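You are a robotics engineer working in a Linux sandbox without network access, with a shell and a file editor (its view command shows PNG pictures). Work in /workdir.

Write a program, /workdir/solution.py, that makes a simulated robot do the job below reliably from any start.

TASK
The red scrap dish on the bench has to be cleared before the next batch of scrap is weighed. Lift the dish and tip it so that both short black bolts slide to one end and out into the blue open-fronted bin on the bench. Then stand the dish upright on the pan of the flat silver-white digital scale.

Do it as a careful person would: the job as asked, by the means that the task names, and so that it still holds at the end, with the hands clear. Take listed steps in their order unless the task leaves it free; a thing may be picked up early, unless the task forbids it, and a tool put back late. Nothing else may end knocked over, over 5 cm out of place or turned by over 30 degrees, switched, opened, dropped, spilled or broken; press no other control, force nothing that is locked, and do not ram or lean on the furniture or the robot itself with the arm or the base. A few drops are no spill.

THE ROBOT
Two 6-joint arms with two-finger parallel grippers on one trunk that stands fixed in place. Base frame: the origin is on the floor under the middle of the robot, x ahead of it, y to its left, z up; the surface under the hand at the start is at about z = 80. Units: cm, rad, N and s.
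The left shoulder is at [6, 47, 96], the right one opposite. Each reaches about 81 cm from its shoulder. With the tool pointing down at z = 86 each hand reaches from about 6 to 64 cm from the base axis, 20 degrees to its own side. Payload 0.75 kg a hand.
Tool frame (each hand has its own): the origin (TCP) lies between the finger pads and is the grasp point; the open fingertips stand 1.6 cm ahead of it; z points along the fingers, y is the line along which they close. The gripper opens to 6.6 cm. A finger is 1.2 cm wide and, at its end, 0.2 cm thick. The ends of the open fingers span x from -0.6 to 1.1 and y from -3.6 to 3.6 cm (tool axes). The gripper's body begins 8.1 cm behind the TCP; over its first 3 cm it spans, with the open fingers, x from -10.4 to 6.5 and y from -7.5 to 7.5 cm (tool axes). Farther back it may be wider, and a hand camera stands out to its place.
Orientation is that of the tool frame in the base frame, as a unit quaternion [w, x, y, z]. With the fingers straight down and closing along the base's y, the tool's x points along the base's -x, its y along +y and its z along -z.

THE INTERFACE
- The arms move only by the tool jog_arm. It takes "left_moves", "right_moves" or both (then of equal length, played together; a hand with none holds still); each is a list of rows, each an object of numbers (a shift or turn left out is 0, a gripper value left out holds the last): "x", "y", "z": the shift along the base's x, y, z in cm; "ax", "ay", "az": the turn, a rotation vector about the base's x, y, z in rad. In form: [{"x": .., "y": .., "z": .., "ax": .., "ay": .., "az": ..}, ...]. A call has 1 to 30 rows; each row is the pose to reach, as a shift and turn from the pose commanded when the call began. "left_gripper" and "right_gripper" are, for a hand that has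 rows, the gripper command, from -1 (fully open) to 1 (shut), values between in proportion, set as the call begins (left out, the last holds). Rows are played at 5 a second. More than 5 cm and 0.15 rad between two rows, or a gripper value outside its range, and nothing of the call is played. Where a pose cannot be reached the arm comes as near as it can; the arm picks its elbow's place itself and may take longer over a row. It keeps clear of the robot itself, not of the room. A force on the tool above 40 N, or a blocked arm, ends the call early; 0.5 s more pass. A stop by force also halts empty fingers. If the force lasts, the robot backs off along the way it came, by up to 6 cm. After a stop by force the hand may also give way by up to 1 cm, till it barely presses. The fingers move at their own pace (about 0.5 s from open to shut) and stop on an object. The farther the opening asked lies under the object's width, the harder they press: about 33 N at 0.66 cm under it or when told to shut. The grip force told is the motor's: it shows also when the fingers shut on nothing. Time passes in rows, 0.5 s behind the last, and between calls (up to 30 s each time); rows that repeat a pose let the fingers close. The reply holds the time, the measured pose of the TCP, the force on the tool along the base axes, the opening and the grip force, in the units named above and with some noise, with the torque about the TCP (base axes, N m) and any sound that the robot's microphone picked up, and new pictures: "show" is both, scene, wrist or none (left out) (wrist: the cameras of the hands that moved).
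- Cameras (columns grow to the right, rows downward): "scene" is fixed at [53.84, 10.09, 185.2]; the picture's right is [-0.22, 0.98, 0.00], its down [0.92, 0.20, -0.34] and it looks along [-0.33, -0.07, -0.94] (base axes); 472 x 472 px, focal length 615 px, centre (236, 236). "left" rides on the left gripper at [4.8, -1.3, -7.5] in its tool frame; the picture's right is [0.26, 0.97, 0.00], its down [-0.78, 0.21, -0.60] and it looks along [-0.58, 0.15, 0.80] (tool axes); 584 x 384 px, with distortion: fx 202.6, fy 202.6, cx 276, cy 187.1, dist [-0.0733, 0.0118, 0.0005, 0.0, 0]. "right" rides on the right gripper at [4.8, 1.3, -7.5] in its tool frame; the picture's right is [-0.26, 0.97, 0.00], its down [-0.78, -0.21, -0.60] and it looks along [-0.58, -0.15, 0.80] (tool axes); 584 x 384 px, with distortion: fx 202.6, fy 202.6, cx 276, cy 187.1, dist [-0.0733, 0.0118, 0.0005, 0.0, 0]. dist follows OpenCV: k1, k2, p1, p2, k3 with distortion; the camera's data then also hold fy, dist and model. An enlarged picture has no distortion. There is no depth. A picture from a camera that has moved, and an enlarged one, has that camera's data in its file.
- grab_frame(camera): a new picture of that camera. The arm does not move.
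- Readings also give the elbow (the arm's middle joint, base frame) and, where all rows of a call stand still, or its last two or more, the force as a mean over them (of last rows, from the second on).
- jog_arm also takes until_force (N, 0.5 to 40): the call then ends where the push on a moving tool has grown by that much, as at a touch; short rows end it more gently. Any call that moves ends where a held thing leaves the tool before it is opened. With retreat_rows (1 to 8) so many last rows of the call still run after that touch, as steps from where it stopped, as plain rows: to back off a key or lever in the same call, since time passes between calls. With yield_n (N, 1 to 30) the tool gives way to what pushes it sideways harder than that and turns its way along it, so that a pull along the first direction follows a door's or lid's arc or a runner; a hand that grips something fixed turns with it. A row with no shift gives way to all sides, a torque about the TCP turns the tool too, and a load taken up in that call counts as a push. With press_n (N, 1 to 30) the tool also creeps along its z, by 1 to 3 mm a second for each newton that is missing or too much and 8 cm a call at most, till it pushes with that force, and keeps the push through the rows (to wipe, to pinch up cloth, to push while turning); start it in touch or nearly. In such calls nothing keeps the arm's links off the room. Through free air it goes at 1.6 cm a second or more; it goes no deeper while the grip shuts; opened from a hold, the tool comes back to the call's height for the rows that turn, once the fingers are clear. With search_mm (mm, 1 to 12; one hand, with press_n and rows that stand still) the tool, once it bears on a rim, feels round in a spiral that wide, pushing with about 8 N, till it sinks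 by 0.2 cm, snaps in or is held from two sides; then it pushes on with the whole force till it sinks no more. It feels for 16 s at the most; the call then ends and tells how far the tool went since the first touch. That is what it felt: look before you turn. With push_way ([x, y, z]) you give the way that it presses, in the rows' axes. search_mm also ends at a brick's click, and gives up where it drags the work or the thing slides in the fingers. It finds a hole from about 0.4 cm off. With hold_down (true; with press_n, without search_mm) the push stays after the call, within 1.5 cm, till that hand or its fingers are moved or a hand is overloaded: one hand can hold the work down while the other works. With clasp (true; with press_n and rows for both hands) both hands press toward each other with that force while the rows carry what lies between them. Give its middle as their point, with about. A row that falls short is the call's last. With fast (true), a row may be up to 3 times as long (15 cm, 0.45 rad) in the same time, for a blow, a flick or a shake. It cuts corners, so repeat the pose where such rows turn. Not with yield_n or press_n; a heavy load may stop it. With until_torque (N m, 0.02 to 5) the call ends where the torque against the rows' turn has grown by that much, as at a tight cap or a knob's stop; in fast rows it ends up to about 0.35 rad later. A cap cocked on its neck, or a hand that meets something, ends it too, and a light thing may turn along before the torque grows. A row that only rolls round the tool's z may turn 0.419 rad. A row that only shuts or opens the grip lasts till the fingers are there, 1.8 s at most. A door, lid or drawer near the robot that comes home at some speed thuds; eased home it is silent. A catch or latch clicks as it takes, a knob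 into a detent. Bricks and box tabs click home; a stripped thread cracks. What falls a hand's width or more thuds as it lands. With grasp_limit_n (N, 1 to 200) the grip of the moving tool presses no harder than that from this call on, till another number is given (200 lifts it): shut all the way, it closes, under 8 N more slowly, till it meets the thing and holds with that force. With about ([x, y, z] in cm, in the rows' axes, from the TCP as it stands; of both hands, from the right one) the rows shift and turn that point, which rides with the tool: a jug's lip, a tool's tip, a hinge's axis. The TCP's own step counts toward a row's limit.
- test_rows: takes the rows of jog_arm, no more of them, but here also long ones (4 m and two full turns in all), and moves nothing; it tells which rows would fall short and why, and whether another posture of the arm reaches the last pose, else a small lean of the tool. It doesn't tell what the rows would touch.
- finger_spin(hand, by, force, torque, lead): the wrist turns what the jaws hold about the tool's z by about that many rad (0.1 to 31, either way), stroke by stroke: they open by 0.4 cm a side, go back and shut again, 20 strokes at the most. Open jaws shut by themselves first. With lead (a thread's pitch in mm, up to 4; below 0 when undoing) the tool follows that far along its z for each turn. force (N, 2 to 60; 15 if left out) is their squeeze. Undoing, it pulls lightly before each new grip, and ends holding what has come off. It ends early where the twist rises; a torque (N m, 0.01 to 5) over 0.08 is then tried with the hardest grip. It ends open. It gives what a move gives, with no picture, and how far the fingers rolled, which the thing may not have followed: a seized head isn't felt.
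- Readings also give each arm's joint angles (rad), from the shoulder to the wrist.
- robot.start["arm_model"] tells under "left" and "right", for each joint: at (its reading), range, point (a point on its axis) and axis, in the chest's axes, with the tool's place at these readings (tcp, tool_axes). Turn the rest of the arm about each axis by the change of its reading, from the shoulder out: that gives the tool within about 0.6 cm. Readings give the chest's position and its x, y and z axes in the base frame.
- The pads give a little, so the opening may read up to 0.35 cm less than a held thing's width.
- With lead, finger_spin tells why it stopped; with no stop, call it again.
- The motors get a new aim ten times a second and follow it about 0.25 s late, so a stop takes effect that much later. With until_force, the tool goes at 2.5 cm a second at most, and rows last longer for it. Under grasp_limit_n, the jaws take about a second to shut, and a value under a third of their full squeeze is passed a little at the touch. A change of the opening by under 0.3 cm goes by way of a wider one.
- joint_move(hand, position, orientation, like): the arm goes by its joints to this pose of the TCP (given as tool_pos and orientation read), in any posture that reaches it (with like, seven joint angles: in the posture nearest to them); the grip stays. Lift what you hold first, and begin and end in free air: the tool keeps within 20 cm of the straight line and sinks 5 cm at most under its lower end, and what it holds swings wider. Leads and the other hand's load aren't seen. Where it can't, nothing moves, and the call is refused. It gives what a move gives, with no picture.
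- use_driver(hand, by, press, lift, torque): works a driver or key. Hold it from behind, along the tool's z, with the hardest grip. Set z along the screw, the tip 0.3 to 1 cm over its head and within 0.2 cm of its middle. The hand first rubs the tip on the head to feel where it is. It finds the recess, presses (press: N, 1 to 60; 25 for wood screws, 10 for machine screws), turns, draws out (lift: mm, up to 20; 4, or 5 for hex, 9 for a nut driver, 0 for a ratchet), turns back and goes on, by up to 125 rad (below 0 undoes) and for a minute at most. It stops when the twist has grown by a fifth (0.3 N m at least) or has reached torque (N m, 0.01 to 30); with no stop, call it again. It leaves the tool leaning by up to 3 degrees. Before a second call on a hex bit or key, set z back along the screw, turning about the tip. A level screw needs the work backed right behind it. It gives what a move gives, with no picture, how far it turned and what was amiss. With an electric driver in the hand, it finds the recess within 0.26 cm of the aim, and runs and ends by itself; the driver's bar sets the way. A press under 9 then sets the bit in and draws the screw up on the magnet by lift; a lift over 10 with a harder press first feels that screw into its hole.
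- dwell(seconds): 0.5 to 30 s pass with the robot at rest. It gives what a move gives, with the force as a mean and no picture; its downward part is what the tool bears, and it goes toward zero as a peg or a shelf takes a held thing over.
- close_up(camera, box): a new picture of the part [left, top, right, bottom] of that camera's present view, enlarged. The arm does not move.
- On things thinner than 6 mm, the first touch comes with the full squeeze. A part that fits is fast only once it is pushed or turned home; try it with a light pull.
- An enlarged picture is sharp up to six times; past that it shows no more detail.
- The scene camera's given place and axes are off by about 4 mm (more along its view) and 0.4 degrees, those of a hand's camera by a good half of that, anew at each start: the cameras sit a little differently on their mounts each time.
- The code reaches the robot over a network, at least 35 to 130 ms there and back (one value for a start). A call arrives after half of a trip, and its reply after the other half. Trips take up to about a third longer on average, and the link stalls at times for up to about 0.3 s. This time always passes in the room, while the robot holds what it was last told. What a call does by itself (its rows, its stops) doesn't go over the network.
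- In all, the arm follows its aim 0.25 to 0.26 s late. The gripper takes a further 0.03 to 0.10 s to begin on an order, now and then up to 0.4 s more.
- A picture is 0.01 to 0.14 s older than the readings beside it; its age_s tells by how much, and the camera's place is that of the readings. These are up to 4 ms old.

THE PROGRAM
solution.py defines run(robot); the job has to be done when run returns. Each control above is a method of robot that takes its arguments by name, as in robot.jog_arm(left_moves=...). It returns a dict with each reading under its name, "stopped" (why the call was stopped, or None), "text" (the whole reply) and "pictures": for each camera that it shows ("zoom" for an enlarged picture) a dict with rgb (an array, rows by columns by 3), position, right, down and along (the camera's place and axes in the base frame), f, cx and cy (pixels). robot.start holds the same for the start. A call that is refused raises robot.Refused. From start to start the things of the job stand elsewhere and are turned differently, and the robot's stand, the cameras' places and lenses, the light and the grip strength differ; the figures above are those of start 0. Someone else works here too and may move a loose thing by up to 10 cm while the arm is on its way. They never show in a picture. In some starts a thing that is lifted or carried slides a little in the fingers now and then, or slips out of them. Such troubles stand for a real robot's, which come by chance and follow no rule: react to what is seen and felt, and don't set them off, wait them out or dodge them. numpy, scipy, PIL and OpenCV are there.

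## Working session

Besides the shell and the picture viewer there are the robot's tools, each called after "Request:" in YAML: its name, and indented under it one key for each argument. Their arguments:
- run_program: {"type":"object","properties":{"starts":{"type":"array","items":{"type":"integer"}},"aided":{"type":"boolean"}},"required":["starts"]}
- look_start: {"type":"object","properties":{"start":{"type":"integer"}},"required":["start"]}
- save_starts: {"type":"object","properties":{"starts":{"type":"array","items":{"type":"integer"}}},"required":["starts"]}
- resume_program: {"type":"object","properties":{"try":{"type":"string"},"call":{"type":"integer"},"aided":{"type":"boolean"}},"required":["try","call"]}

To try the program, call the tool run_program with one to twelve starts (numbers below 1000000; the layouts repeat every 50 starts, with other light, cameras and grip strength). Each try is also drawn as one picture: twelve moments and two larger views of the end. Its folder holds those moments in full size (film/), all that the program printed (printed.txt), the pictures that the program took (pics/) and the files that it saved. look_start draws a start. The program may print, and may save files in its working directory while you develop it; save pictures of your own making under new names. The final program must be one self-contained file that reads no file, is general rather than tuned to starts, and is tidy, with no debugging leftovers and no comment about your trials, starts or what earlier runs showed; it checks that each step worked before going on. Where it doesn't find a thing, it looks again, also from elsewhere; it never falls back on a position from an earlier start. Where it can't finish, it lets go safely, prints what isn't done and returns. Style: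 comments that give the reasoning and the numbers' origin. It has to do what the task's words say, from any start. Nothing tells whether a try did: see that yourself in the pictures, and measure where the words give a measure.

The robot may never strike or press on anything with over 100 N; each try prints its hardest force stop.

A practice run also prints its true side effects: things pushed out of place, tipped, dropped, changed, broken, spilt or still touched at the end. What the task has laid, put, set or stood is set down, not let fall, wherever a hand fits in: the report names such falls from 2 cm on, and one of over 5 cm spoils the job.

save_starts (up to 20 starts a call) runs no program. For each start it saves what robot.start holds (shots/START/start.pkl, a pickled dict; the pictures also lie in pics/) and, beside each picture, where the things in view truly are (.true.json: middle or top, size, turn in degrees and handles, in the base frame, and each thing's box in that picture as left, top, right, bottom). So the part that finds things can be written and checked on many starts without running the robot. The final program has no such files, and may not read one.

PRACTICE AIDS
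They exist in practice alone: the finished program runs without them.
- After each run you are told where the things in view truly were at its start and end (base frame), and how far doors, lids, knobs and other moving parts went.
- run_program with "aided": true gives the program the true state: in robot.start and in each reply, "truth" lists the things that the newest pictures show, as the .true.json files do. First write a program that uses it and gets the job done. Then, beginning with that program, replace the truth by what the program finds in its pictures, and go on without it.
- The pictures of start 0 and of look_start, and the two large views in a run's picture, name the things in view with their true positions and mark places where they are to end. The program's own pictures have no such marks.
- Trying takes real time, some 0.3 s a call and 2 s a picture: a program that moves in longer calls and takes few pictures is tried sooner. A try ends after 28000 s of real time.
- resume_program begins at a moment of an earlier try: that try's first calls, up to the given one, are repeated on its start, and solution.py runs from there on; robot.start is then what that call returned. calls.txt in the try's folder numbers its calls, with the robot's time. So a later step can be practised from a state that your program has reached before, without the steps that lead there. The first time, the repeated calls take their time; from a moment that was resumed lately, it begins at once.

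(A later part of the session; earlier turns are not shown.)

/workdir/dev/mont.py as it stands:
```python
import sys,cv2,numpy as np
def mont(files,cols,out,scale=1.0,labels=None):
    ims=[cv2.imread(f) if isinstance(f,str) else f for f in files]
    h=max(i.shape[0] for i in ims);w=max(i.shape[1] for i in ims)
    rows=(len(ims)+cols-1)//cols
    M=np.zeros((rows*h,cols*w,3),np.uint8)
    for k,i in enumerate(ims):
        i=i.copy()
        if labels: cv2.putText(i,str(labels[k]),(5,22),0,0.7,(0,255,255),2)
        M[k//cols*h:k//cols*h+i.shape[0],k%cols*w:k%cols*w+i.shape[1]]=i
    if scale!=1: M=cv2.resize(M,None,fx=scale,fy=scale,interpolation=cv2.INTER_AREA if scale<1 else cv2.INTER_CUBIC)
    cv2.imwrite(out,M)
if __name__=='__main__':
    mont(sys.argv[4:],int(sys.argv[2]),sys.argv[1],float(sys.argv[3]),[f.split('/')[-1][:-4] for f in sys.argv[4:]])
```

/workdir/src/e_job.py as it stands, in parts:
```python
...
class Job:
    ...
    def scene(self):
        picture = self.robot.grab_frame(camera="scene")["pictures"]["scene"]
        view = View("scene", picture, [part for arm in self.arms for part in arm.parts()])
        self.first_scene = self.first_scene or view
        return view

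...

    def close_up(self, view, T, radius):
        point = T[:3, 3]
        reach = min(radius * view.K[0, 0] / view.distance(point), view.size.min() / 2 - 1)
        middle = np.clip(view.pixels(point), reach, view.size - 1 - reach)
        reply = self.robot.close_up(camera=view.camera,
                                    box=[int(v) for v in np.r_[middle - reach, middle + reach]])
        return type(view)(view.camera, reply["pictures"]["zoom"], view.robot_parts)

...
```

View /workdir/dev/m.png

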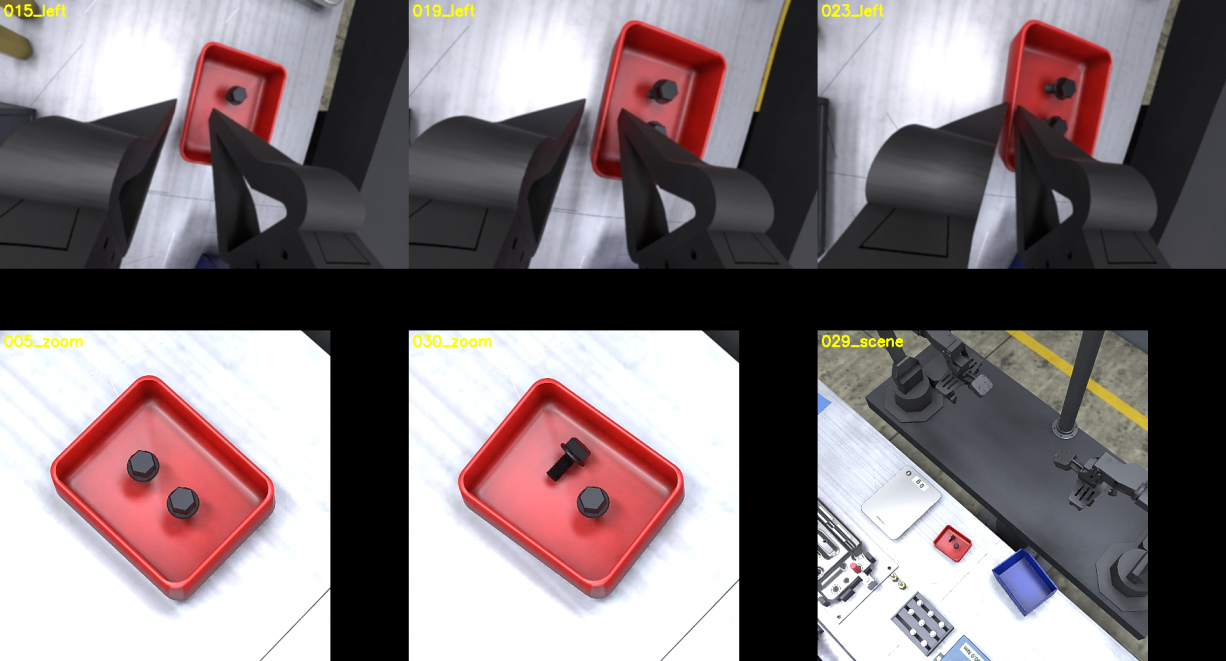

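View /workdir/runs/053_start4426/film.png

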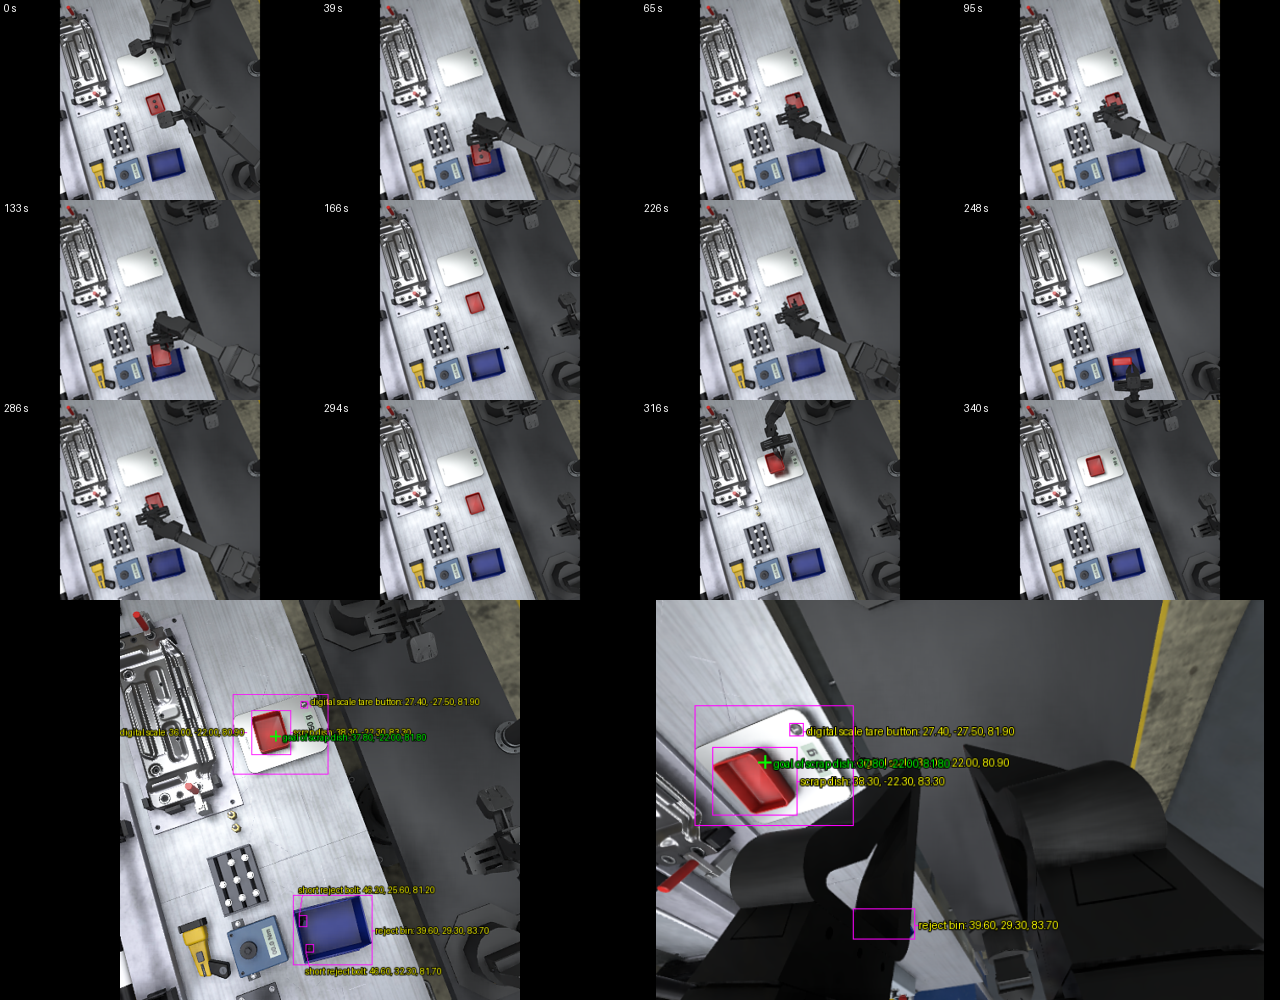

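View /workdir/runs/053_start3418/film.png

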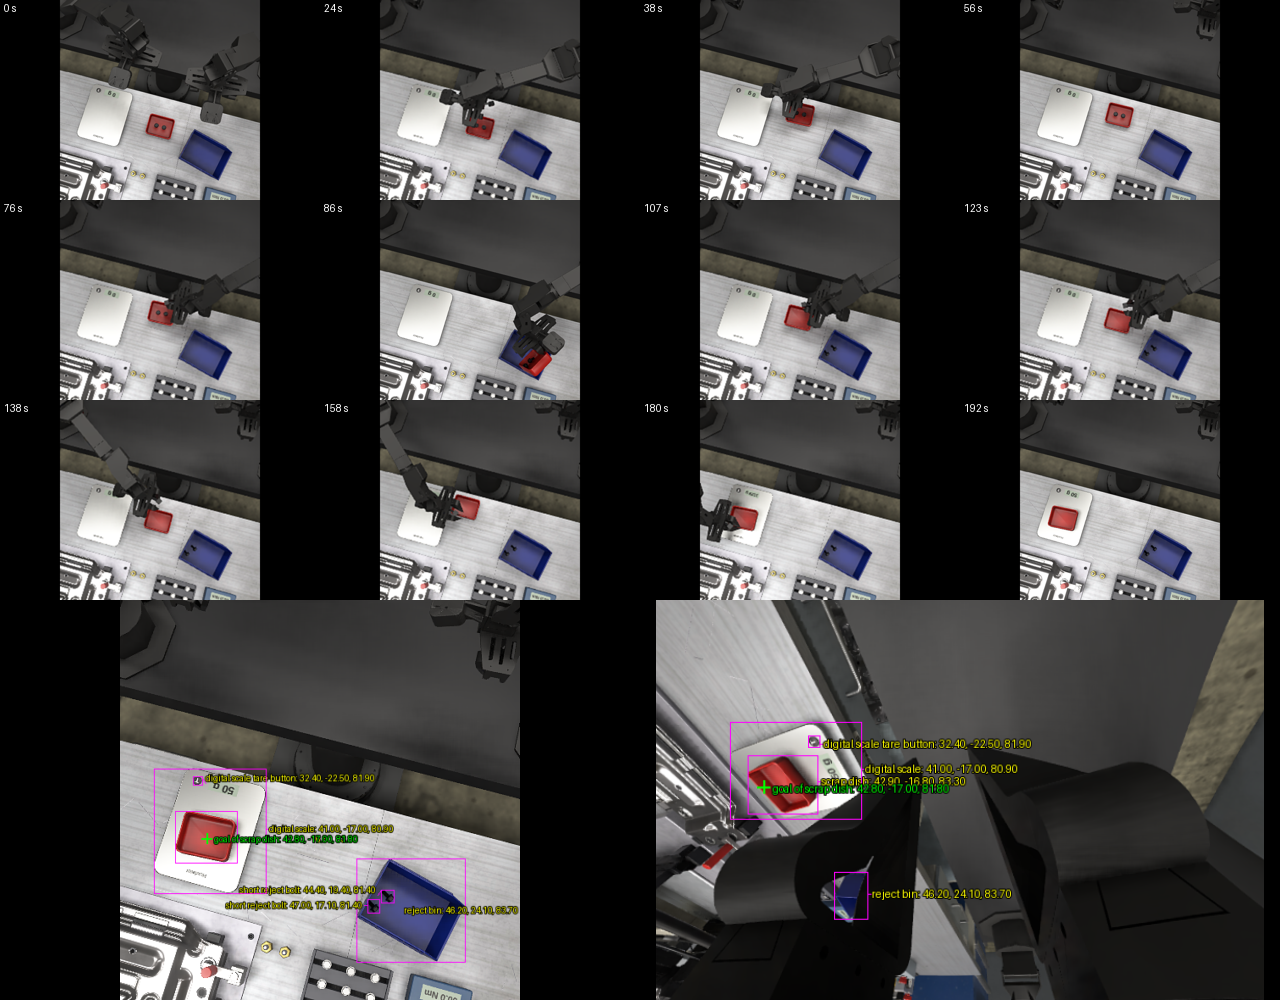

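View /workdir/runs/053_start5434/film.png

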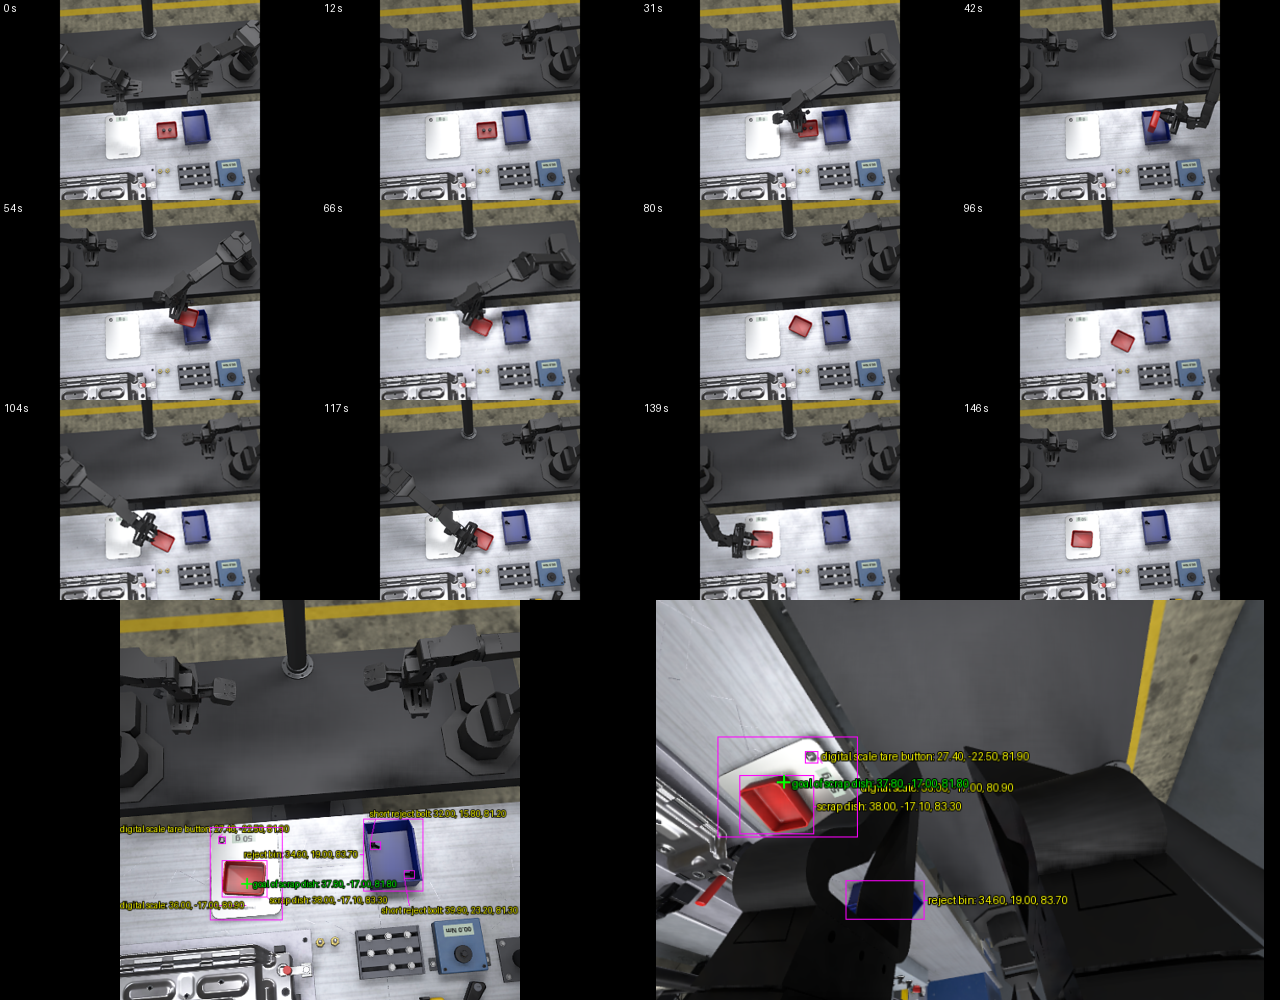

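```bash
cd /workdir && ls runs/053_start4426/pics/*.png | xargs -n1 basename | tr '\n' ' '; echo; awk '{printf "%s:%s:%s ", $1,$2,$4}' runs/053_start4426/calls.txt | sed 's/grab_frame/g/g; s/jog_arm/J/g; s/close_up/z/g'; echo; cat runs/053_start4426/pics/004_scene.json | head -30
```

```text
000_left.png 000_right.png 000_scene.png 004_scene.png 005_zoom.png 006_scene.png 009_left.png 011_left.png 013_left.png 014_scene.png 016_left.png 020_left.png 021_scene.png 024_left.png 025_scene.png 026_zoom.png 028_left.png 032_left.png 033_scene.png 034_scene.png 037_left.png 038_scene.png 039_zoom.png 041_scene.png 064_scene.png 065_zoom.png 066_scene.png 069_left.png 071_left.png 073_left.png 074_scene.png 077_left.png 081_left.png 082_scene.png 085_left.png 086_scene.png 087_zoom.png 089_left.png 090_scene.png 091_zoom.png 093_scene.png 094_zoom.png 099_left.png 100_scene.png 103_left.png 104_scene.png 105_zoom.png 107_scene.png 127_scene.png 128_zoom.png 129_scene.png 130_scene.png 131_zoom.png 133_left.png 135_left.png 152_left.png 174_scene.png 175_zoom.png 176_scene.png 178_left.png 180_left.png 183_left.png 184_scene.png 186_left.png 189_left.png 190_scene.png 192_left.png 193_scene.png 194_zoom.png 196_left.png 197_scene.png 198_zoom.png 200_scene.png 201_zoom.png 205_left.png 206_scene.png 208_left.png 209_scene.png 210_zoom.png 212_scene.png 230_scene.png 231_zoom.png 232_scene.png 233_scene.png 234_zoom.png 236_right.png 238_right.png 240_right.png 241_scene.png 243_right.png 246_right.png 247_scene.png 249_right.png 250_scene.png 251_zoom.png 253_scene.png 273_scene.png 274_zoom.png 275_scene.png 
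1:3.5:J 2:6.9:J 3:7.0:g 4:7.4:z 5:12.3:g 6:22.0:J 7:22.2:g 8:23.4:J 9:23.5:g 10:24.8:J 11:24.9:g 12:25.2:g 13:27.4:J 14:27.6:g 15:29.6:J 16:31.2:J 17:31.4:g 18:31.7:g 19:39.0:J 20:39.1:g 21:39.4:g 22:39.6:z 23:43.6:J 24:43.7:g 25:47.3:J 26:48.6:J 27:48.7:g 28:49.0:g 29:49.9:g 30:57.2:J 31:57.3:g 32:57.6:g 33:58.2:z 34:59.4:J 35:59.5:g 36:60.9:J 37:61.7:J 38:62.6:J 39:63.4:J 40:64.2:J 41:65.1:J 42:66.0:J 43:66.8:J 44:67.6:J 45:68.5:J 46:69.3:J 47:70.2:J 48:71.1:J 49:72.0:J 50:72.8:J 51:75.5:J 52:77.3:J 53:83.4:J 54:83.5:g 55:83.9:z 56:84.7:g 57:94.7:J 58:94.9:g 59:96.1:J 60:96.2:g 61:97.4:J 62:97.5:g 63:97.8:g 64:100.1:J 65:100.9:J 66:101.0:g 67:103.0:J 68:104.7:J 69:104.8:g 70:105.1:g 71:112.2:J 72:112.4:g 73:112.6:g 74:112.9:z 75:117.1:J 76:117.2:g 77:117.5:g 78:117.8:z 79:120.5:J 80:120.7:g 81:120.9:z 82:125.1:J 83:126.7:dwell 84:132.5:J 85:132.6:g 86:133.1:g 87:140.8:J 88:140.9:g 89:141.1:g 90:141.6:z 91:142.8:J 92:142.9:g 93:144.1:J 94:144.9:J 95:145.8:J 96:146.7:J 97:147.5:J 98:148.3:J 99:149.2:J 100:150.0:J 101:150.8:J 102:151.7:J 103:152.5:J 104:153.3:J 105:154.2:J 106:155.0:J 107:156.9:J 108:158.7:J 109:164.8:J 110:165.0:g 111:165.2:z 112:166.0:g 113:166.3:g 114:166.6:z 115:170.5:J 116:170.6:g 117:172.8:J 118:172.9:g 119:174.8:J 120:175.6:J 121:176.4:J 122:177.3:J 123:178.1:J 124:179.0:J 125:179.8:J 126:180.7:J 127:181.5:J 128:182.4:J 129:183.2:J 130:185.1:J 131:186.9:J 132:191.2:J 133:191.3:g 134:192.7:J 135:193.5:J 136:194.4:J 137:195.2:J 138:196.0:J 139:196.9:J 140:197.7:J 141:198.6:J 142:199.5:J 143:200.4:J 144:201.2:J 145:202.0:J 146:202.9:J 147:203.7:J 148:204.6:J 149:205.4:J 150:207.1:J 151:208.9:J 152:212.6:J 153:212.7:g 154:212.9:z 155:213.8:g 156:223.4:J 157:223.5:g 158:224.7:J 159:224.8:g 160:226.0:J 161:226.1:g 162:226.4:g 163:228.6:J 164:228.8:g 165:230.8:J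 166:232.4:J 167:232.6:g 168:232.8:g 169:239.9:J 170:240.1:g 171:240.3:g 172:240.6:z 173:244.7:J 174:244.8:g 175:245.1:g 176:245.3:z 177:248.1:J 178:248.2:g 179:248.4:z 180:252.6:J 181:254.3:dwell 182:260.0:J 183:260.1:g 184:260.4:g 185:268.1:J 186:268.2:g 187:268.5:g 188:269.1:z 189:270.2:J 190:270.4:g 191:271.7:J 192:272.6:J 193:273.4:J 194:274.2:J 195:275.1:J 196:276.0:J 197:276.8:J 198:277.6:J 199:278.5:J 200:279.3:J 201:280.1:J 202:281.0:J 203:281.8:J 204:284.3:J 205:286.2:J 206:292.3:J 207:292.4:g 208:292.7:z 209:293.6:g 210:293.9:g 211:294.1:z 212:300.6:J 213:300.7:g 214:302.1:J 215:302.2:g 216:303.4:J 217:303.5:g 218:303.8:g 219:306.0:J 220:306.1:g 221:308.1:J 222:309.7:J 223:309.8:g 224:310.1:g 225:314.0:J 226:314.1:g 227:314.4:g 228:315.0:z 229:316.0:J 230:316.1:g 231:317.5:J 232:318.4:J 233:319.2:J 234:320.1:J 235:320.9:J 236:321.8:J 237:322.6:J 238:323.4:J 239:324.3:J 240:325.1:J 241:325.9:J 242:326.8:J 243:327.6:J 244:328.4:J 245:329.3:J 246:331.1:J 247:333.0:J 248:339.1:J 249:339.2:g 250:339.5:z 251:340.3:g 
{"position": [39.29, 17.65, 190.34], "right": [-0.9424, 0.3346, 0.0], "down": [0.3288, 0.926, -0.1858], "along": [-0.0622, -0.1751, -0.9826], "f": 500.4, "cx": 236.0, "cy": 236.0, "age_s": 0.032}
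```

```bash
cd /workdir && cat src/e_job.py
```

```text
# ---------------------------------------------------------------- the job

GOOD_FIT = 0.6       # share of an outline that must fit; the right thing gives 0.75 to 1
FAIR_FIT = 0.5       # seen from just above, a wall of the dish shows too little red to fit
GOOD_SCALE = 0.7
FIRM_HOLD = 0.9      # the fingertips' least depth below the rim; a fresh pinch has 1.8 cm
FETCHES = 5          # tries at picking spilled bolts up
ROUNDS = 15          # the plain case takes three


def has_moved(T, before):
    """More than the fits differ from picture to picture, with part of the thing covered."""
    distance, angle = apart(T, before)
    return distance > 1.5 or angle > 10 * DEG


def levelled(T, z=BENCH):
    return level(*T[:2, 3], z, yaw_of(T))


class Job:
    def __init__(self, robot):
        self.robot = robot
        self.arms = [Arm(robot, side) for side in ("left", "right")]
        self.world = World()
        self.bolts = []    # places of the bolts that lie in the dish
        self.binned = 0    # how many bolts have been seen in the bin
        self.shifts = 0    # how often the dish has been moved to get a better hold
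        self.tips = 0      # how often the dish has been tipped all the way
        self.fetches = 0   # how often a hand has gone for a spilled bolt
        self.set_down = False    # whether the dish stands where a hand left it, and did not fall
        self.weighed = False
        self.first_scene = None

    # ---- looking

    def scene(self):
        picture = self.robot.grab_frame(camera="scene")["pictures"]["scene"]
        view = View("scene", picture, [part for arm in self.arms for part in arm.parts()])
        self.first_scene = self.first_scene or view
        return view

    def hand_view(self, arm):
        picture = self.robot.grab_frame(camera=arm.side)["pictures"][arm.side]
        return HandView(arm.side, picture, arm.parts()[:4])

    def close_up(self, view, T, radius):
        point = T[:3, 3]
        reach = min(radius * view.K[0, 0] / view.distance(point), view.size.min() / 2 - 1)
        middle = np.clip(view.pixels(point), reach, view.size - 1 - reach)
        reply = self.robot.close_up(camera=view.camera,
                                    box=[int(v) for v in np.r_[middle - reach, middle + reach]])
        return type(view)(view.camera, reply["pictures"]["zoom"], view.robot_parts)

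    def nearest_arms(self, place):
        return sorted(self.arms, key=lambda arm: norm(arm.shoulder[:2] - place[:2]))

    def views(self, places):
        """The scene camera's view and then, as long as more are wanted, the hands' views down
        on these places."""
        yield self.scene()
        for place in places:
            self.clear_hands()
            arm = self.nearest_arms(place)[0]
            arm.follow(free_path(self.world, arm, arm.aim, lookout(self.world, arm, place)),
                       opening=FULL_OPENING)
            yield self.hand_view(arm)

    def find_scale(self, view):
        finder = ScaleFinder(view)
        T, score = (None, 0.0) if self.world.scale is None else finder.refine(self.world.scale)
        if score < GOOD_SCALE:
            T, score = finder.search()
        return T if score >= GOOD_SCALE else None

    def survey(self):
        """Find the dish with the bolts in it, the bin and the scale."""
        world, dish, bin_pose, scale = self.world, None, None, None
        for view in self.views([(34, y) for y in (5, 25, -5, -25)]):
            if dish is None:
                T, share = find_standing(view, RED_DISH)
                if share >= GOOD_FIT:
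                    dish, dish_view = T, view
                    self.bolts = bolts_in_dish(self.close_up(view, T, 9), T)
            if bin_pose is None:
                T, share = find_standing(view, BLUE_BIN)
                if share >= GOOD_FIT:
                    world.bin = bin_pose = levelled(T)
            if scale is None:
                scale = self.find_scale(view.past(dish))
            missing = [name for name, T in (("dish", dish), ("bin", bin_pose), ("scale", scale))
                       if T is None]
            if not missing:
                break
        else:
            raise Setback(f"the {' and the '.join(missing)} could not be found")
        world.scale, world.dish = scale, levelled(dish)
        if world.back == np.inf:
            world.back = apply(scale, ring(8.5, 11, SCALE_CORNER, 0))[:, 0].max()
        if ground_gap(dish[:3, 3], scale, SCALE_SIZE) < 0:
            top = raised(dish, SCALE_SIZE[2])
            world.dish = levelled(track(dish_view, RED_DISH, top, dish_view.standing)[0],
                                  BENCH + SCALE_SIZE[2])
        # Within 2.5 cm of the pan's middle, all of the dish is on the pan however it is turned.
        self.weighed = self.set_down and norm(apply(inv(scale), world.dish[:3, 3]) - PAN) < 2.5
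        self.clear_hands()
        self.note_strays(self.scene().past(world.dish))

    def count_binned(self):
        """The bin's near wall may hide a bolt from the scene camera; then a hand looks in."""
        places = []    # in the bin's frame
        for view in self.views([self.world.bin[:3, 3]]):
            T, share = track(view, BLUE_BIN, self.world.bin, view.standing)
            if share >= GOOD_FIT:
                found = bolts_in_bin(self.close_up(view, T, 12), T)
                seen = [apply(inv(T), place) for place in found]
                places = seen + [old for old in places if all(norm(old - new) > 3 for new in seen)]
            if len(places) + len(self.world.strays) >= BOLTS:
                break
        self.binned = len(places)
        self.clear_hands()

    def dish_from_hand(self, arm, guess, spread=HAND_EYE):
        """The dish as the hand's camera sees it. The error of the hand's read pose is in this
        result too, so the two cancel when the hand is sent by it."""
        dish, share = track(self.hand_view(arm), RED_DISH, guess, spread)
        if share < FAIR_FIT:
            raise Setback("the dish is not where it was")
        return dish

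    def measure_hold(self, arm):
        """See how the dish sits in the fingers, as it may have slid; gives the hand's view."""
        view = self.hand_view(arm)
        for swivel in (0, 0.5, -0.5, 1.0, -1.0) if arm.holding else ():
            guess = arm.tool @ pose(0, turn(Y * swivel)) @ inv(arm.grasp)
            dish, share = track(view, RED_DISH, guess, PINCHED)
            if share >= GOOD_FIT:
                arm.grasp = inv(dish) @ arm.tool
                return view
        raise Setback("the dish is not in the fingers")

    def true_offset(self, view, arm, point, otherwise=np.zeros(3)):
        """How far a point of the held dish truly lies from its reading, unless the arm hides it.

        The bin and the scale were found by the scene camera too, so its own error cancels.
        """
        seen, share = track(self.close_up(view, arm.dish, 11), RED_DISH, arm.dish, IN_AIR)
        offset = apply(seen, point) - apply(arm.dish, point)
        return offset if share >= GOOD_FIT and norm(offset) < 4 else otherwise

    def bin_moved(self, view):
        """What the arm leaves of the bin may fit many poses, or none. So unless the bin can be
        followed from where it stood, only blue in a new place tells of a move."""
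        T, share = track(view, BLUE_BIN, self.world.bin, view.standing)
        if share < GOOD_FIT:
            T, share = find_standing(view, BLUE_BIN, other_than=self.world.bin)
        moved = share >= GOOD_FIT and has_moved(T, self.world.bin)
        if moved:
            self.world.bin = levelled(T)
        return moved

    def scale_moved(self, view):
        T = self.find_scale(view)
        moved = T is not None and has_moved(T, self.world.scale)
        if moved:
            self.world.scale = T
        return moved

    def note_strays(self, view):
        """Bolts that lie on the bench or on the scale; one that is now covered is kept in mind."""
        world = self.world
        seen = bolts_on_bench(view, np.r_[world.dish[:2, 3], BENCH + BOLT_RADIUS], self.first_scene)
        seen = [bolt + Z * SCALE_SIZE[2] * (ground_gap(bolt, world.scale, SCALE_SIZE) < 0)
                for bolt in seen
                if bolt[0] > world.back - STRIP and ground_gap(bolt, world.bin, BIN_SIZE) > 0]
        world.strays = (*seen, *(old for old in world.strays
                                 if not view.clear(view.pixels([old]))[0]))

    def steady_scene(self, dish):
        """A scene view if it shows the bin and the scale where they were, else None."""
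        view = self.scene()
        moved = [self.bin_moved(view.past(dish)), self.scale_moved(view.past(dish))]
        self.note_strays(view.past(dish))
        return None if any(moved) else view

    # ---- handling the dish

    def take(self, arm, grasp):
        """Go down over the wall by the hand's camera, pinch it and lift the dish."""
        world = self.world
        stage = raised(world.dish @ grasp, STAGE)
        arm.follow(free_path(world, arm, arm.aim, stage), opening=WALL_OPENING)
        dish = from_afar = self.dish_from_hand(arm, world.dish)
        for attempt in range(7):
            if apart(dish, world.dish)[0] > 3.5:
                raise Setback("the dish has been moved")
            hover = dish @ raised(grasp, HOVER)
            off = apply(inv(dish), arm.tool[:3, 3]) - apply(inv(dish), hover[:3, 3])
            # Friction may keep the last millimetres from coming, so the demand eases a little.
            if (norm(off[:2]) < 0.32 + 0.03 * attempt and off[2] < 0.6
                    and apart(arm.tool, hover)[1] < 3 * DEG):
                break
            # The first step stops 1.5 cm short, since going up again would turn the friction.
            arm.nudge(raised(hover, 1.5) if attempt == 0 else hover, pace=1.5)
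            dish = self.dish_from_hand(arm, from_afar, KNOWN_TILT)
        else:
            raise Setback("the hand could not be lined up with the dish")
        if not self.steady_scene(dish):
            raise Setback("the bin or the scale has been moved")
        seat = raised(arm.tool, -HOVER - off[2])
        for _ in range(3):
            if arm.tool[2, 3] - seat[2, 3] > 0.2:
                arm.nudge(seat, pace=0.7)
        seen = inv(self.dish_from_hand(arm, from_afar, KNOWN_TILT)) @ arm.tool
        if abs(seen[1, 3] - grasp[1, 3]) > 0.9 or apart(seen, grasp)[0] > 1.5:
            raise Setback("the fingers are not astride the wall")
        arm.grip(0)
        if not arm.holding:
            raise Setback("the fingers missed the wall")
        arm.grasp, arm.trail = grasp, [raised(arm.aim, CARRY_MARGIN + 0.6)]
        self.set_down = False
        arm.follow(arm.trail, pace=1.0)
        self.measure_hold(arm)

    def lower(self, arm):
        """Go down until something bears the dish; then let go."""
        arm.touch_down(arm.grasp[2, 3])
        if arm.dish[2, 3] > BENCH + 5:    # between the heights of the pan and of the bin's rim
            raise Setback("the dish has met something on its way down")
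        self.set_down = True
        arm.grip(WALL_OPENING)
        arm.grasp = None

    def stand(self, arm, spots, suits=None):
        """Stand the held dish on the first of the places in `spots(world)` that will do."""
        world = self.world
        self.steady_scene(arm.dish)    # once the dish hangs over its place, it hides that place
        for _ in range(3):
            plan = plan_set_down(world, arm, arm.grasp, arm.dish, spots(world), suits)
            if plan is None:
                raise Setback("no place for the dish is within reach")
            hover = raised(plan[0], CARRY_MARGIN)
            arm.carry(plan[1])
            self.measure_hold(arm)
            view = self.steady_scene(arm.dish)
            if view:
                # One move puts it over the spot and levels it, should it have slid on the way.
                hover[:2, 3] -= self.true_offset(view, arm, Z * 1.5)[:2]
                hover[2, 3] = max(arm.dish[2, 3], hover[2, 3] - 1)
                arm.nudge(hover @ eased(arm.grasp), pace=1.0)
                if self.steady_scene(arm.dish):
                    self.lower(arm)
                    return
        raise Setback("the things round the place for the dish keep being moved")

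    def put_away(self, arm):
        """Stand the held dish on the bench; if no plan is found, where it was taken from."""
        # After a setback the dish may bear on something, and things may stand elsewhere.
        with suppress(Setback):
            arm.follow([raised(arm.aim, 3)], pace=1.0)
            self.measure_hold(arm)
        self.steady_scene(arm.dish)
        if plan_set_down(self.world, arm, arm.grasp, arm.dish, bench_spots(self.world)):
            self.stand(arm, bench_spots)
        else:
            self.put_back(arm)

    def put_back(self, arm):
        arm.retrace(arm.trail)
        self.lower(arm)

    def tip(self, arm, dishes):
        """Tip the dish through these poses and back. Before each stage the aim is set right;
        a moved bin or a slide that spoils the plan ends the tipping early."""
        way, offset, lip = [arm.aim], np.zeros(3), lip_of(arm.grasp)
        # Each tipping that has left a bolt behind adds 10 degrees to the next.
        stages = sorted({0, SAFE_TIP, ON_END, FULL_TIP, FULL_TIP + min(10 * self.tips, EXTRA_TIP)})
        try:
            for begin, end in zip(stages, stages[1:]):
                if begin <= SAFE_TIP:    # beyond it the dish is too dark for the hand's camera
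                    self.measure_hold(arm)
                    if DISH_SIZE[2] - apply(arm.grasp, Z * FINGERTIP)[2] < FIRM_HOLD:
                        raise Setback("the dish has slid too far to be tipped")
                view = self.scene()
                path = [T @ arm.grasp for T in dishes[begin // TIP_STEP:end // TIP_STEP + 1]]
                if (self.bin_moved(view.past(arm.dish)) or arm.leeway(path) < 0.02
                        or self.world.hand_gap(path) < MARGIN - 0.3):
                    return
                offset = self.true_offset(view, arm, lip, offset)
                if begin == 0:
                    way += path
                    arm.follow(path, pace=2.0, turn_pace=0.08)
                else:
                    miss = apply(arm.dish, lip) + offset - apply(arm.aim @ inv(arm.grasp), lip)
                    way += [pose(-miss * (1, 1, 0)) @ T for T in path]
                    # Slowly, so that the bolts drop from the lip and are not flung.
                    arm.follow(way[-len(path):], pace=1.0, turn_pace=0.04)
            self.robot.dwell(seconds=1.0)
        finally:
            self.tips += tilt_of(arm.dish) > (ON_END + FULL_TIP) / 2 * DEG
            arm.retrace(way)

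    def clear_hands(self):
        """Stand down what a hand still holds, and bring both hands to rest."""
        for arm in self.arms:
            if arm.grasp is not None and arm.holding:
                self.put_away(arm)
            self.withdraw(arm)

    def withdraw(self, arm):
        arm.grasp = None
        if apart(arm.aim, arm.rest)[0] > 1:
            if arm.opening < WALL_OPENING - 0.3:
                arm.grip(WALL_OPENING)
            if arm.tool[2, 3] < BENCH + STAGE + 2:
                arm.follow([raised(arm.aim, STAGE)], pace=1.5)
            arm.follow(free_path(self.world, arm, arm.aim, arm.rest))

    # ---- the steps

    def choose(self, grasp_for, goal, dish, holds=can_hold):
        """An arm that can take the dish from this pose to the goal, with its pinch; or None."""
        bolts = apply(dish @ inv(self.world.dish), np.reshape(self.bolts, (-1, 3)))
        for arm in self.nearest_arms(goal[:3, 3]):
            grasp = grasp_for(self.world, arm, dish, bolts, holds)
            if grasp is not None:
                return arm, grasp
        return None

    def suiting(self, grasp_for, goal):
        """A test of whether a dish stood at some spot could be taken on to the goal."""
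        known = {}

        def suits(spot):
            key = spot.tobytes()
            if key not in known:
                known[key] = self.choose(grasp_for, goal, spot, can_surely_hold) is not None
            return known[key]

        return suits

    def shift(self, grasp_for, goal):
        """Move the dish to a place that suits the next step; gives False if there is none."""
        world, suits = self.world, self.suiting(grasp_for, goal)
        for arm in self.nearest_arms(world.dish[:3, 3]):
            for _, grasp in grasps(world, arm, world.dish, self.bolts)[:2]:
                if plan_set_down(world, arm, grasp, world.dish, bench_spots(world), suits):
                    self.take(arm, grasp)
                    self.shifts += 1
                    self.stand(arm, bench_spots, suits)
                    return True
        return False

    def take_for(self, grasp_for, goal):
        """Take the dish for a step and give the arm; or give None if it had to be moved first."""
        choice = self.choose(grasp_for, goal, self.world.dish)
        if choice:
            self.take(*choice)
            return choice[0]
        if not self.shift(grasp_for, goal):
            raise Setback("neither arm can go on with the dish from where it stands")
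        return None

    def empty_dish(self):
        world = self.world
        fair = self.choose(grasp_for_fair_pouring, world.bin, world.dish)
        if not fair and self.shifts < 2 and self.shift(grasp_for_low_pouring, world.bin):
            return
        arm = self.take_for(grasp_for_fair_pouring if fair else grasp_for_pouring, world.bin)
        if arm is None:
            return
        for _ in range(3):
            self.bin_moved(self.scene().past(arm.dish))
            plan = plan_pour(world, arm, arm.grasp, arm.dish)
            if plan is None:
                raise Setback("the bin cannot be reached with this hold")
            arm.carry(plan.way_there)
            self.tip(arm, plan.tipping)
            if not bolts_in_dish(self.measure_hold(arm), arm.dish) and self.tips:
                self.bolts = []
                self.stand(arm, bench_spots, self.suiting(grasp_for_weighing, world.scale))
                return
        raise Setback("the bolts have not come out")

    def pick_bolt(self, arm, pick):
        """Go down over a spilled bolt by the hand's camera and grip it."""
        arm.follow(free_path(self.world, arm, arm.aim, raised(pick, STAGE)), opening=BOLT_OPENING)
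        for height in (HOVER + 1.5, HOVER):
            place = apply(pick, Z * BOLT_SEAT)
            seen = [bolt for bolt in bolts_on_bench(self.hand_view(arm), place)
                    if norm(bolt - place) < 3]
            if not seen:
                raise Setback("the spilled bolt is not where it was")
            pick = pose(min(seen, key=lambda bolt: norm(bolt - place)) - place) @ pick
            arm.nudge(raised(pick, height), pace=1.5)
        arm.touch_down(FINGERTIP)
        arm.grip(0)
        if arm.opening < 0.4:    # its shank is 0.8 cm thick
            raise Setback("the fingers missed the spilled bolt")

    def lay_bolt(self, arm, lay):
        """Lay the held bolt into the dish; if that has gone, on the bench where it stood."""
        world = self.world
        arm.follow([raised(arm.aim, STAGE)], pace=1.5)
        arm.follow(free_path(world, arm, arm.aim, raised(lay, STAGE)))
        with suppress(Setback):
            dish = self.dish_from_hand(arm, world.dish)
            arm.nudge(raised(pose(dish[:3, 3] - world.dish[:3, 3]) @ lay, HOVER + 1), pace=1.5)
        arm.touch_down(FINGERTIP)
        arm.grip(arm.opening + 1)

    def fetch_stray(self):
        """Bring a spilled bolt back into the dish; gives False if none is within reach."""
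        world = self.world
        for bolt in world.strays:
            # Not beside the tare button, which the open fingers could press.
            if norm(bolt - apply(world.scale, BUTTON)) > 5:
                for arm in self.nearest_arms(bolt):
                    plan = plan_fetch(world, arm, bolt)
                    if plan:
                        self.fetches += 1
                        self.pick_bolt(arm, plan[0])
                        self.lay_bolt(arm, plan[1])
                        self.tips = 0
                        return True
        return False

    def weigh_dish(self):
        arm = self.take_for(grasp_for_weighing, self.world.scale)
        if arm is not None:
            self.stand(arm, lambda world: pan_spots(world, arm, arm.grasp, arm.dish))

    def round(self):
        """Look, and do the next thing that is undone; gives True if nothing more can be done."""
        self.clear_hands()
        self.survey()
        # A shaded corner of the bin may pass for a bolt, so a spilled one calls for a new count.
        if not self.bolts and (self.binned < BOLTS or self.world.strays):
            self.count_binned()
        missing = len(self.bolts) + self.binned < BOLTS
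        # Two bolts side by side may pass for one, so the dish is tipped before any is sought.
        if missing and (self.fetches or not self.bolts) and self.fetches < FETCHES:
            if self.fetch_stray():
                return False
        # A bolt that shows in no place may lie hidden behind the dish's wall.
        if self.bolts or (self.binned < BOLTS and self.tips < 2):
            self.empty_dish()
        elif not self.weighed:
            self.weigh_dish()
        else:
            return True
        return False

    def give_up(self):
        """Stand the dish down in the best way that works, and withdraw the hands."""
        for arm in self.arms:
            for let_go in (self.put_away, self.put_back, self.lower):
                if arm.grasp is not None and arm.holding:
                    with suppress(Setback, self.robot.Refused):
                        let_go(arm)
            with suppress(Setback, self.robot.Refused):
                self.withdraw(arm)

    def undone(self):
        faults = []
        if self.binned < BOLTS:
            faults.append(f"only {self.binned} of the {BOLTS} bolts were seen in the bin")
        if not self.weighed:
            faults.append("the dish does not stand on the scale")
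        return faults


def run(robot):
    job = Job(robot)
    for _ in range(ROUNDS):
        try:
            if job.round():
                break
        except (Setback, robot.Refused) as setback:
            print(f"Setback: {setback}.")
    else:
        job.give_up()
    if job.undone():
        print(f"Not done: {'; '.join(job.undone())}.")
    else:
        print("Done: both bolts are in the bin and the dish stands on the scale.")
```

```bash
cd /workdir/runs/053_start4426/pics && python3 /workdir/dev/mont.py /workdir/dev/m.png 4 0.6 024_left.png 026_zoom.png 028_left.png 032_left.png 033_scene.png 037_left.png 065_zoom.png 064_scene.png 085_left.png 089_left.png 093_scene.png 100_scene.png 127_scene.png 131_zoom.png 135_left.png 175_zoom.png
```

```text
(no output)
```

View /workdir/dev/m.png

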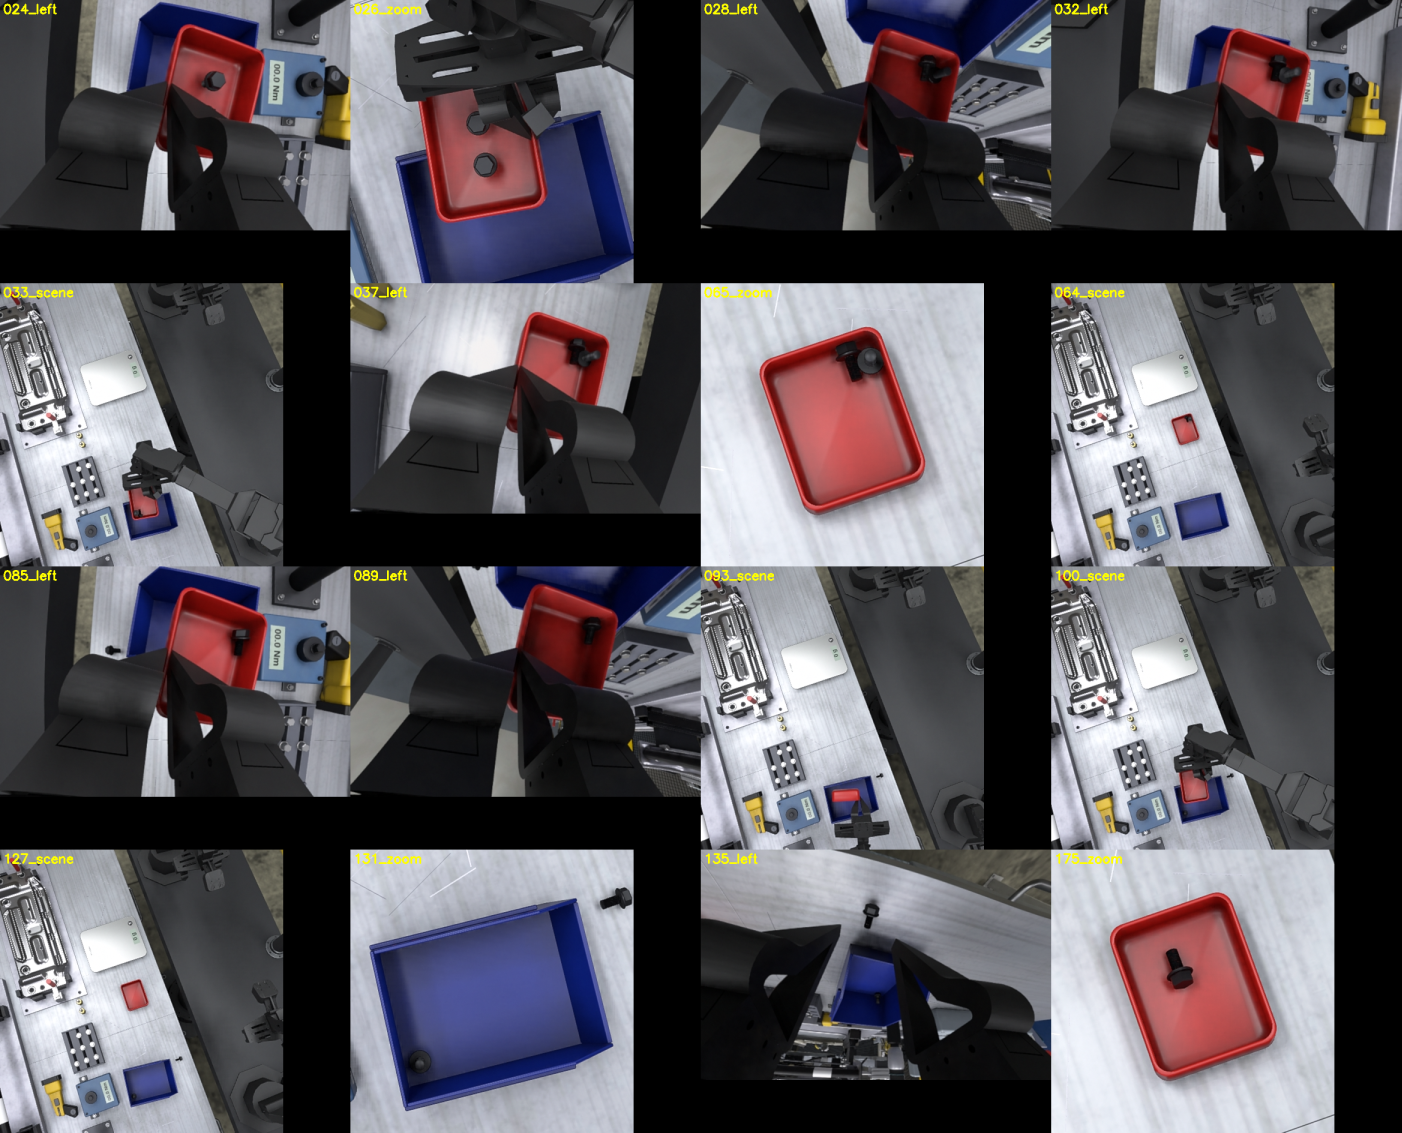

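```bash
cd /workdir/runs/053_start4426/pics && python3 /workdir/dev/mont.py /workdir/dev/m.png 2 1.0 077_left.png 081_left.png 020_left.png 085_left.png && python3 - <<'EOF'
import cv2,numpy as np
def red(f):
    im=cv2.imread(f).astype(int); b,g,r=im[...,0],im[...,1],im[...,2]
    m=((r>1.6*g)&(r>1.6*b)&(r>50)).astype(np.uint8)
    n,l,s,c=cv2.connectedComponentsWithStats(m); k=1+np.argmax(s[1:,4])
    ys,xs=np.nonzero(l==k); i=ys.argmin(); j=xs.argmax()
    return s[k,:4].tolist(),(int(xs[i]),int(ys[i])),(int(xs[j]),int(ys[j]))
for f in ['020','024','028','032','037','081','085','089','099','103','189','192','196','205']:
    print(f,red(f+'_left.png'))
EOF
```

```text
020 ([268, 31, 187, 200], (317, 31), (454, 94))
024 ([272, 41, 169, 165], (309, 41), (440, 96))
028 ([275, 48, 157, 156], (307, 48), (431, 99))
032 ([275, 48, 157, 157], (306, 48), (431, 101))
037 ([276, 48, 156, 156], (308, 48), (431, 104))
081 ([265, 28, 192, 226], (316, 28), (456, 89))
085 ([271, 35, 174, 172], (312, 35), (444, 93))
089 ([276, 30, 170, 176], (312, 30), (445, 89))
099 ([274, 23, 176, 183], (318, 23), (449, 82))
103 ([276, 35, 160, 170], (309, 35), (435, 91))
189 ([265, 28, 191, 226], (321, 28), (455, 90))
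192 ([272, 41, 167, 166], (308, 41), (438, 96))
196 ([276, 41, 163, 164], (311, 41), (438, 95))
205 ([273, 35, 170, 171], (312, 35), (442, 93))
```

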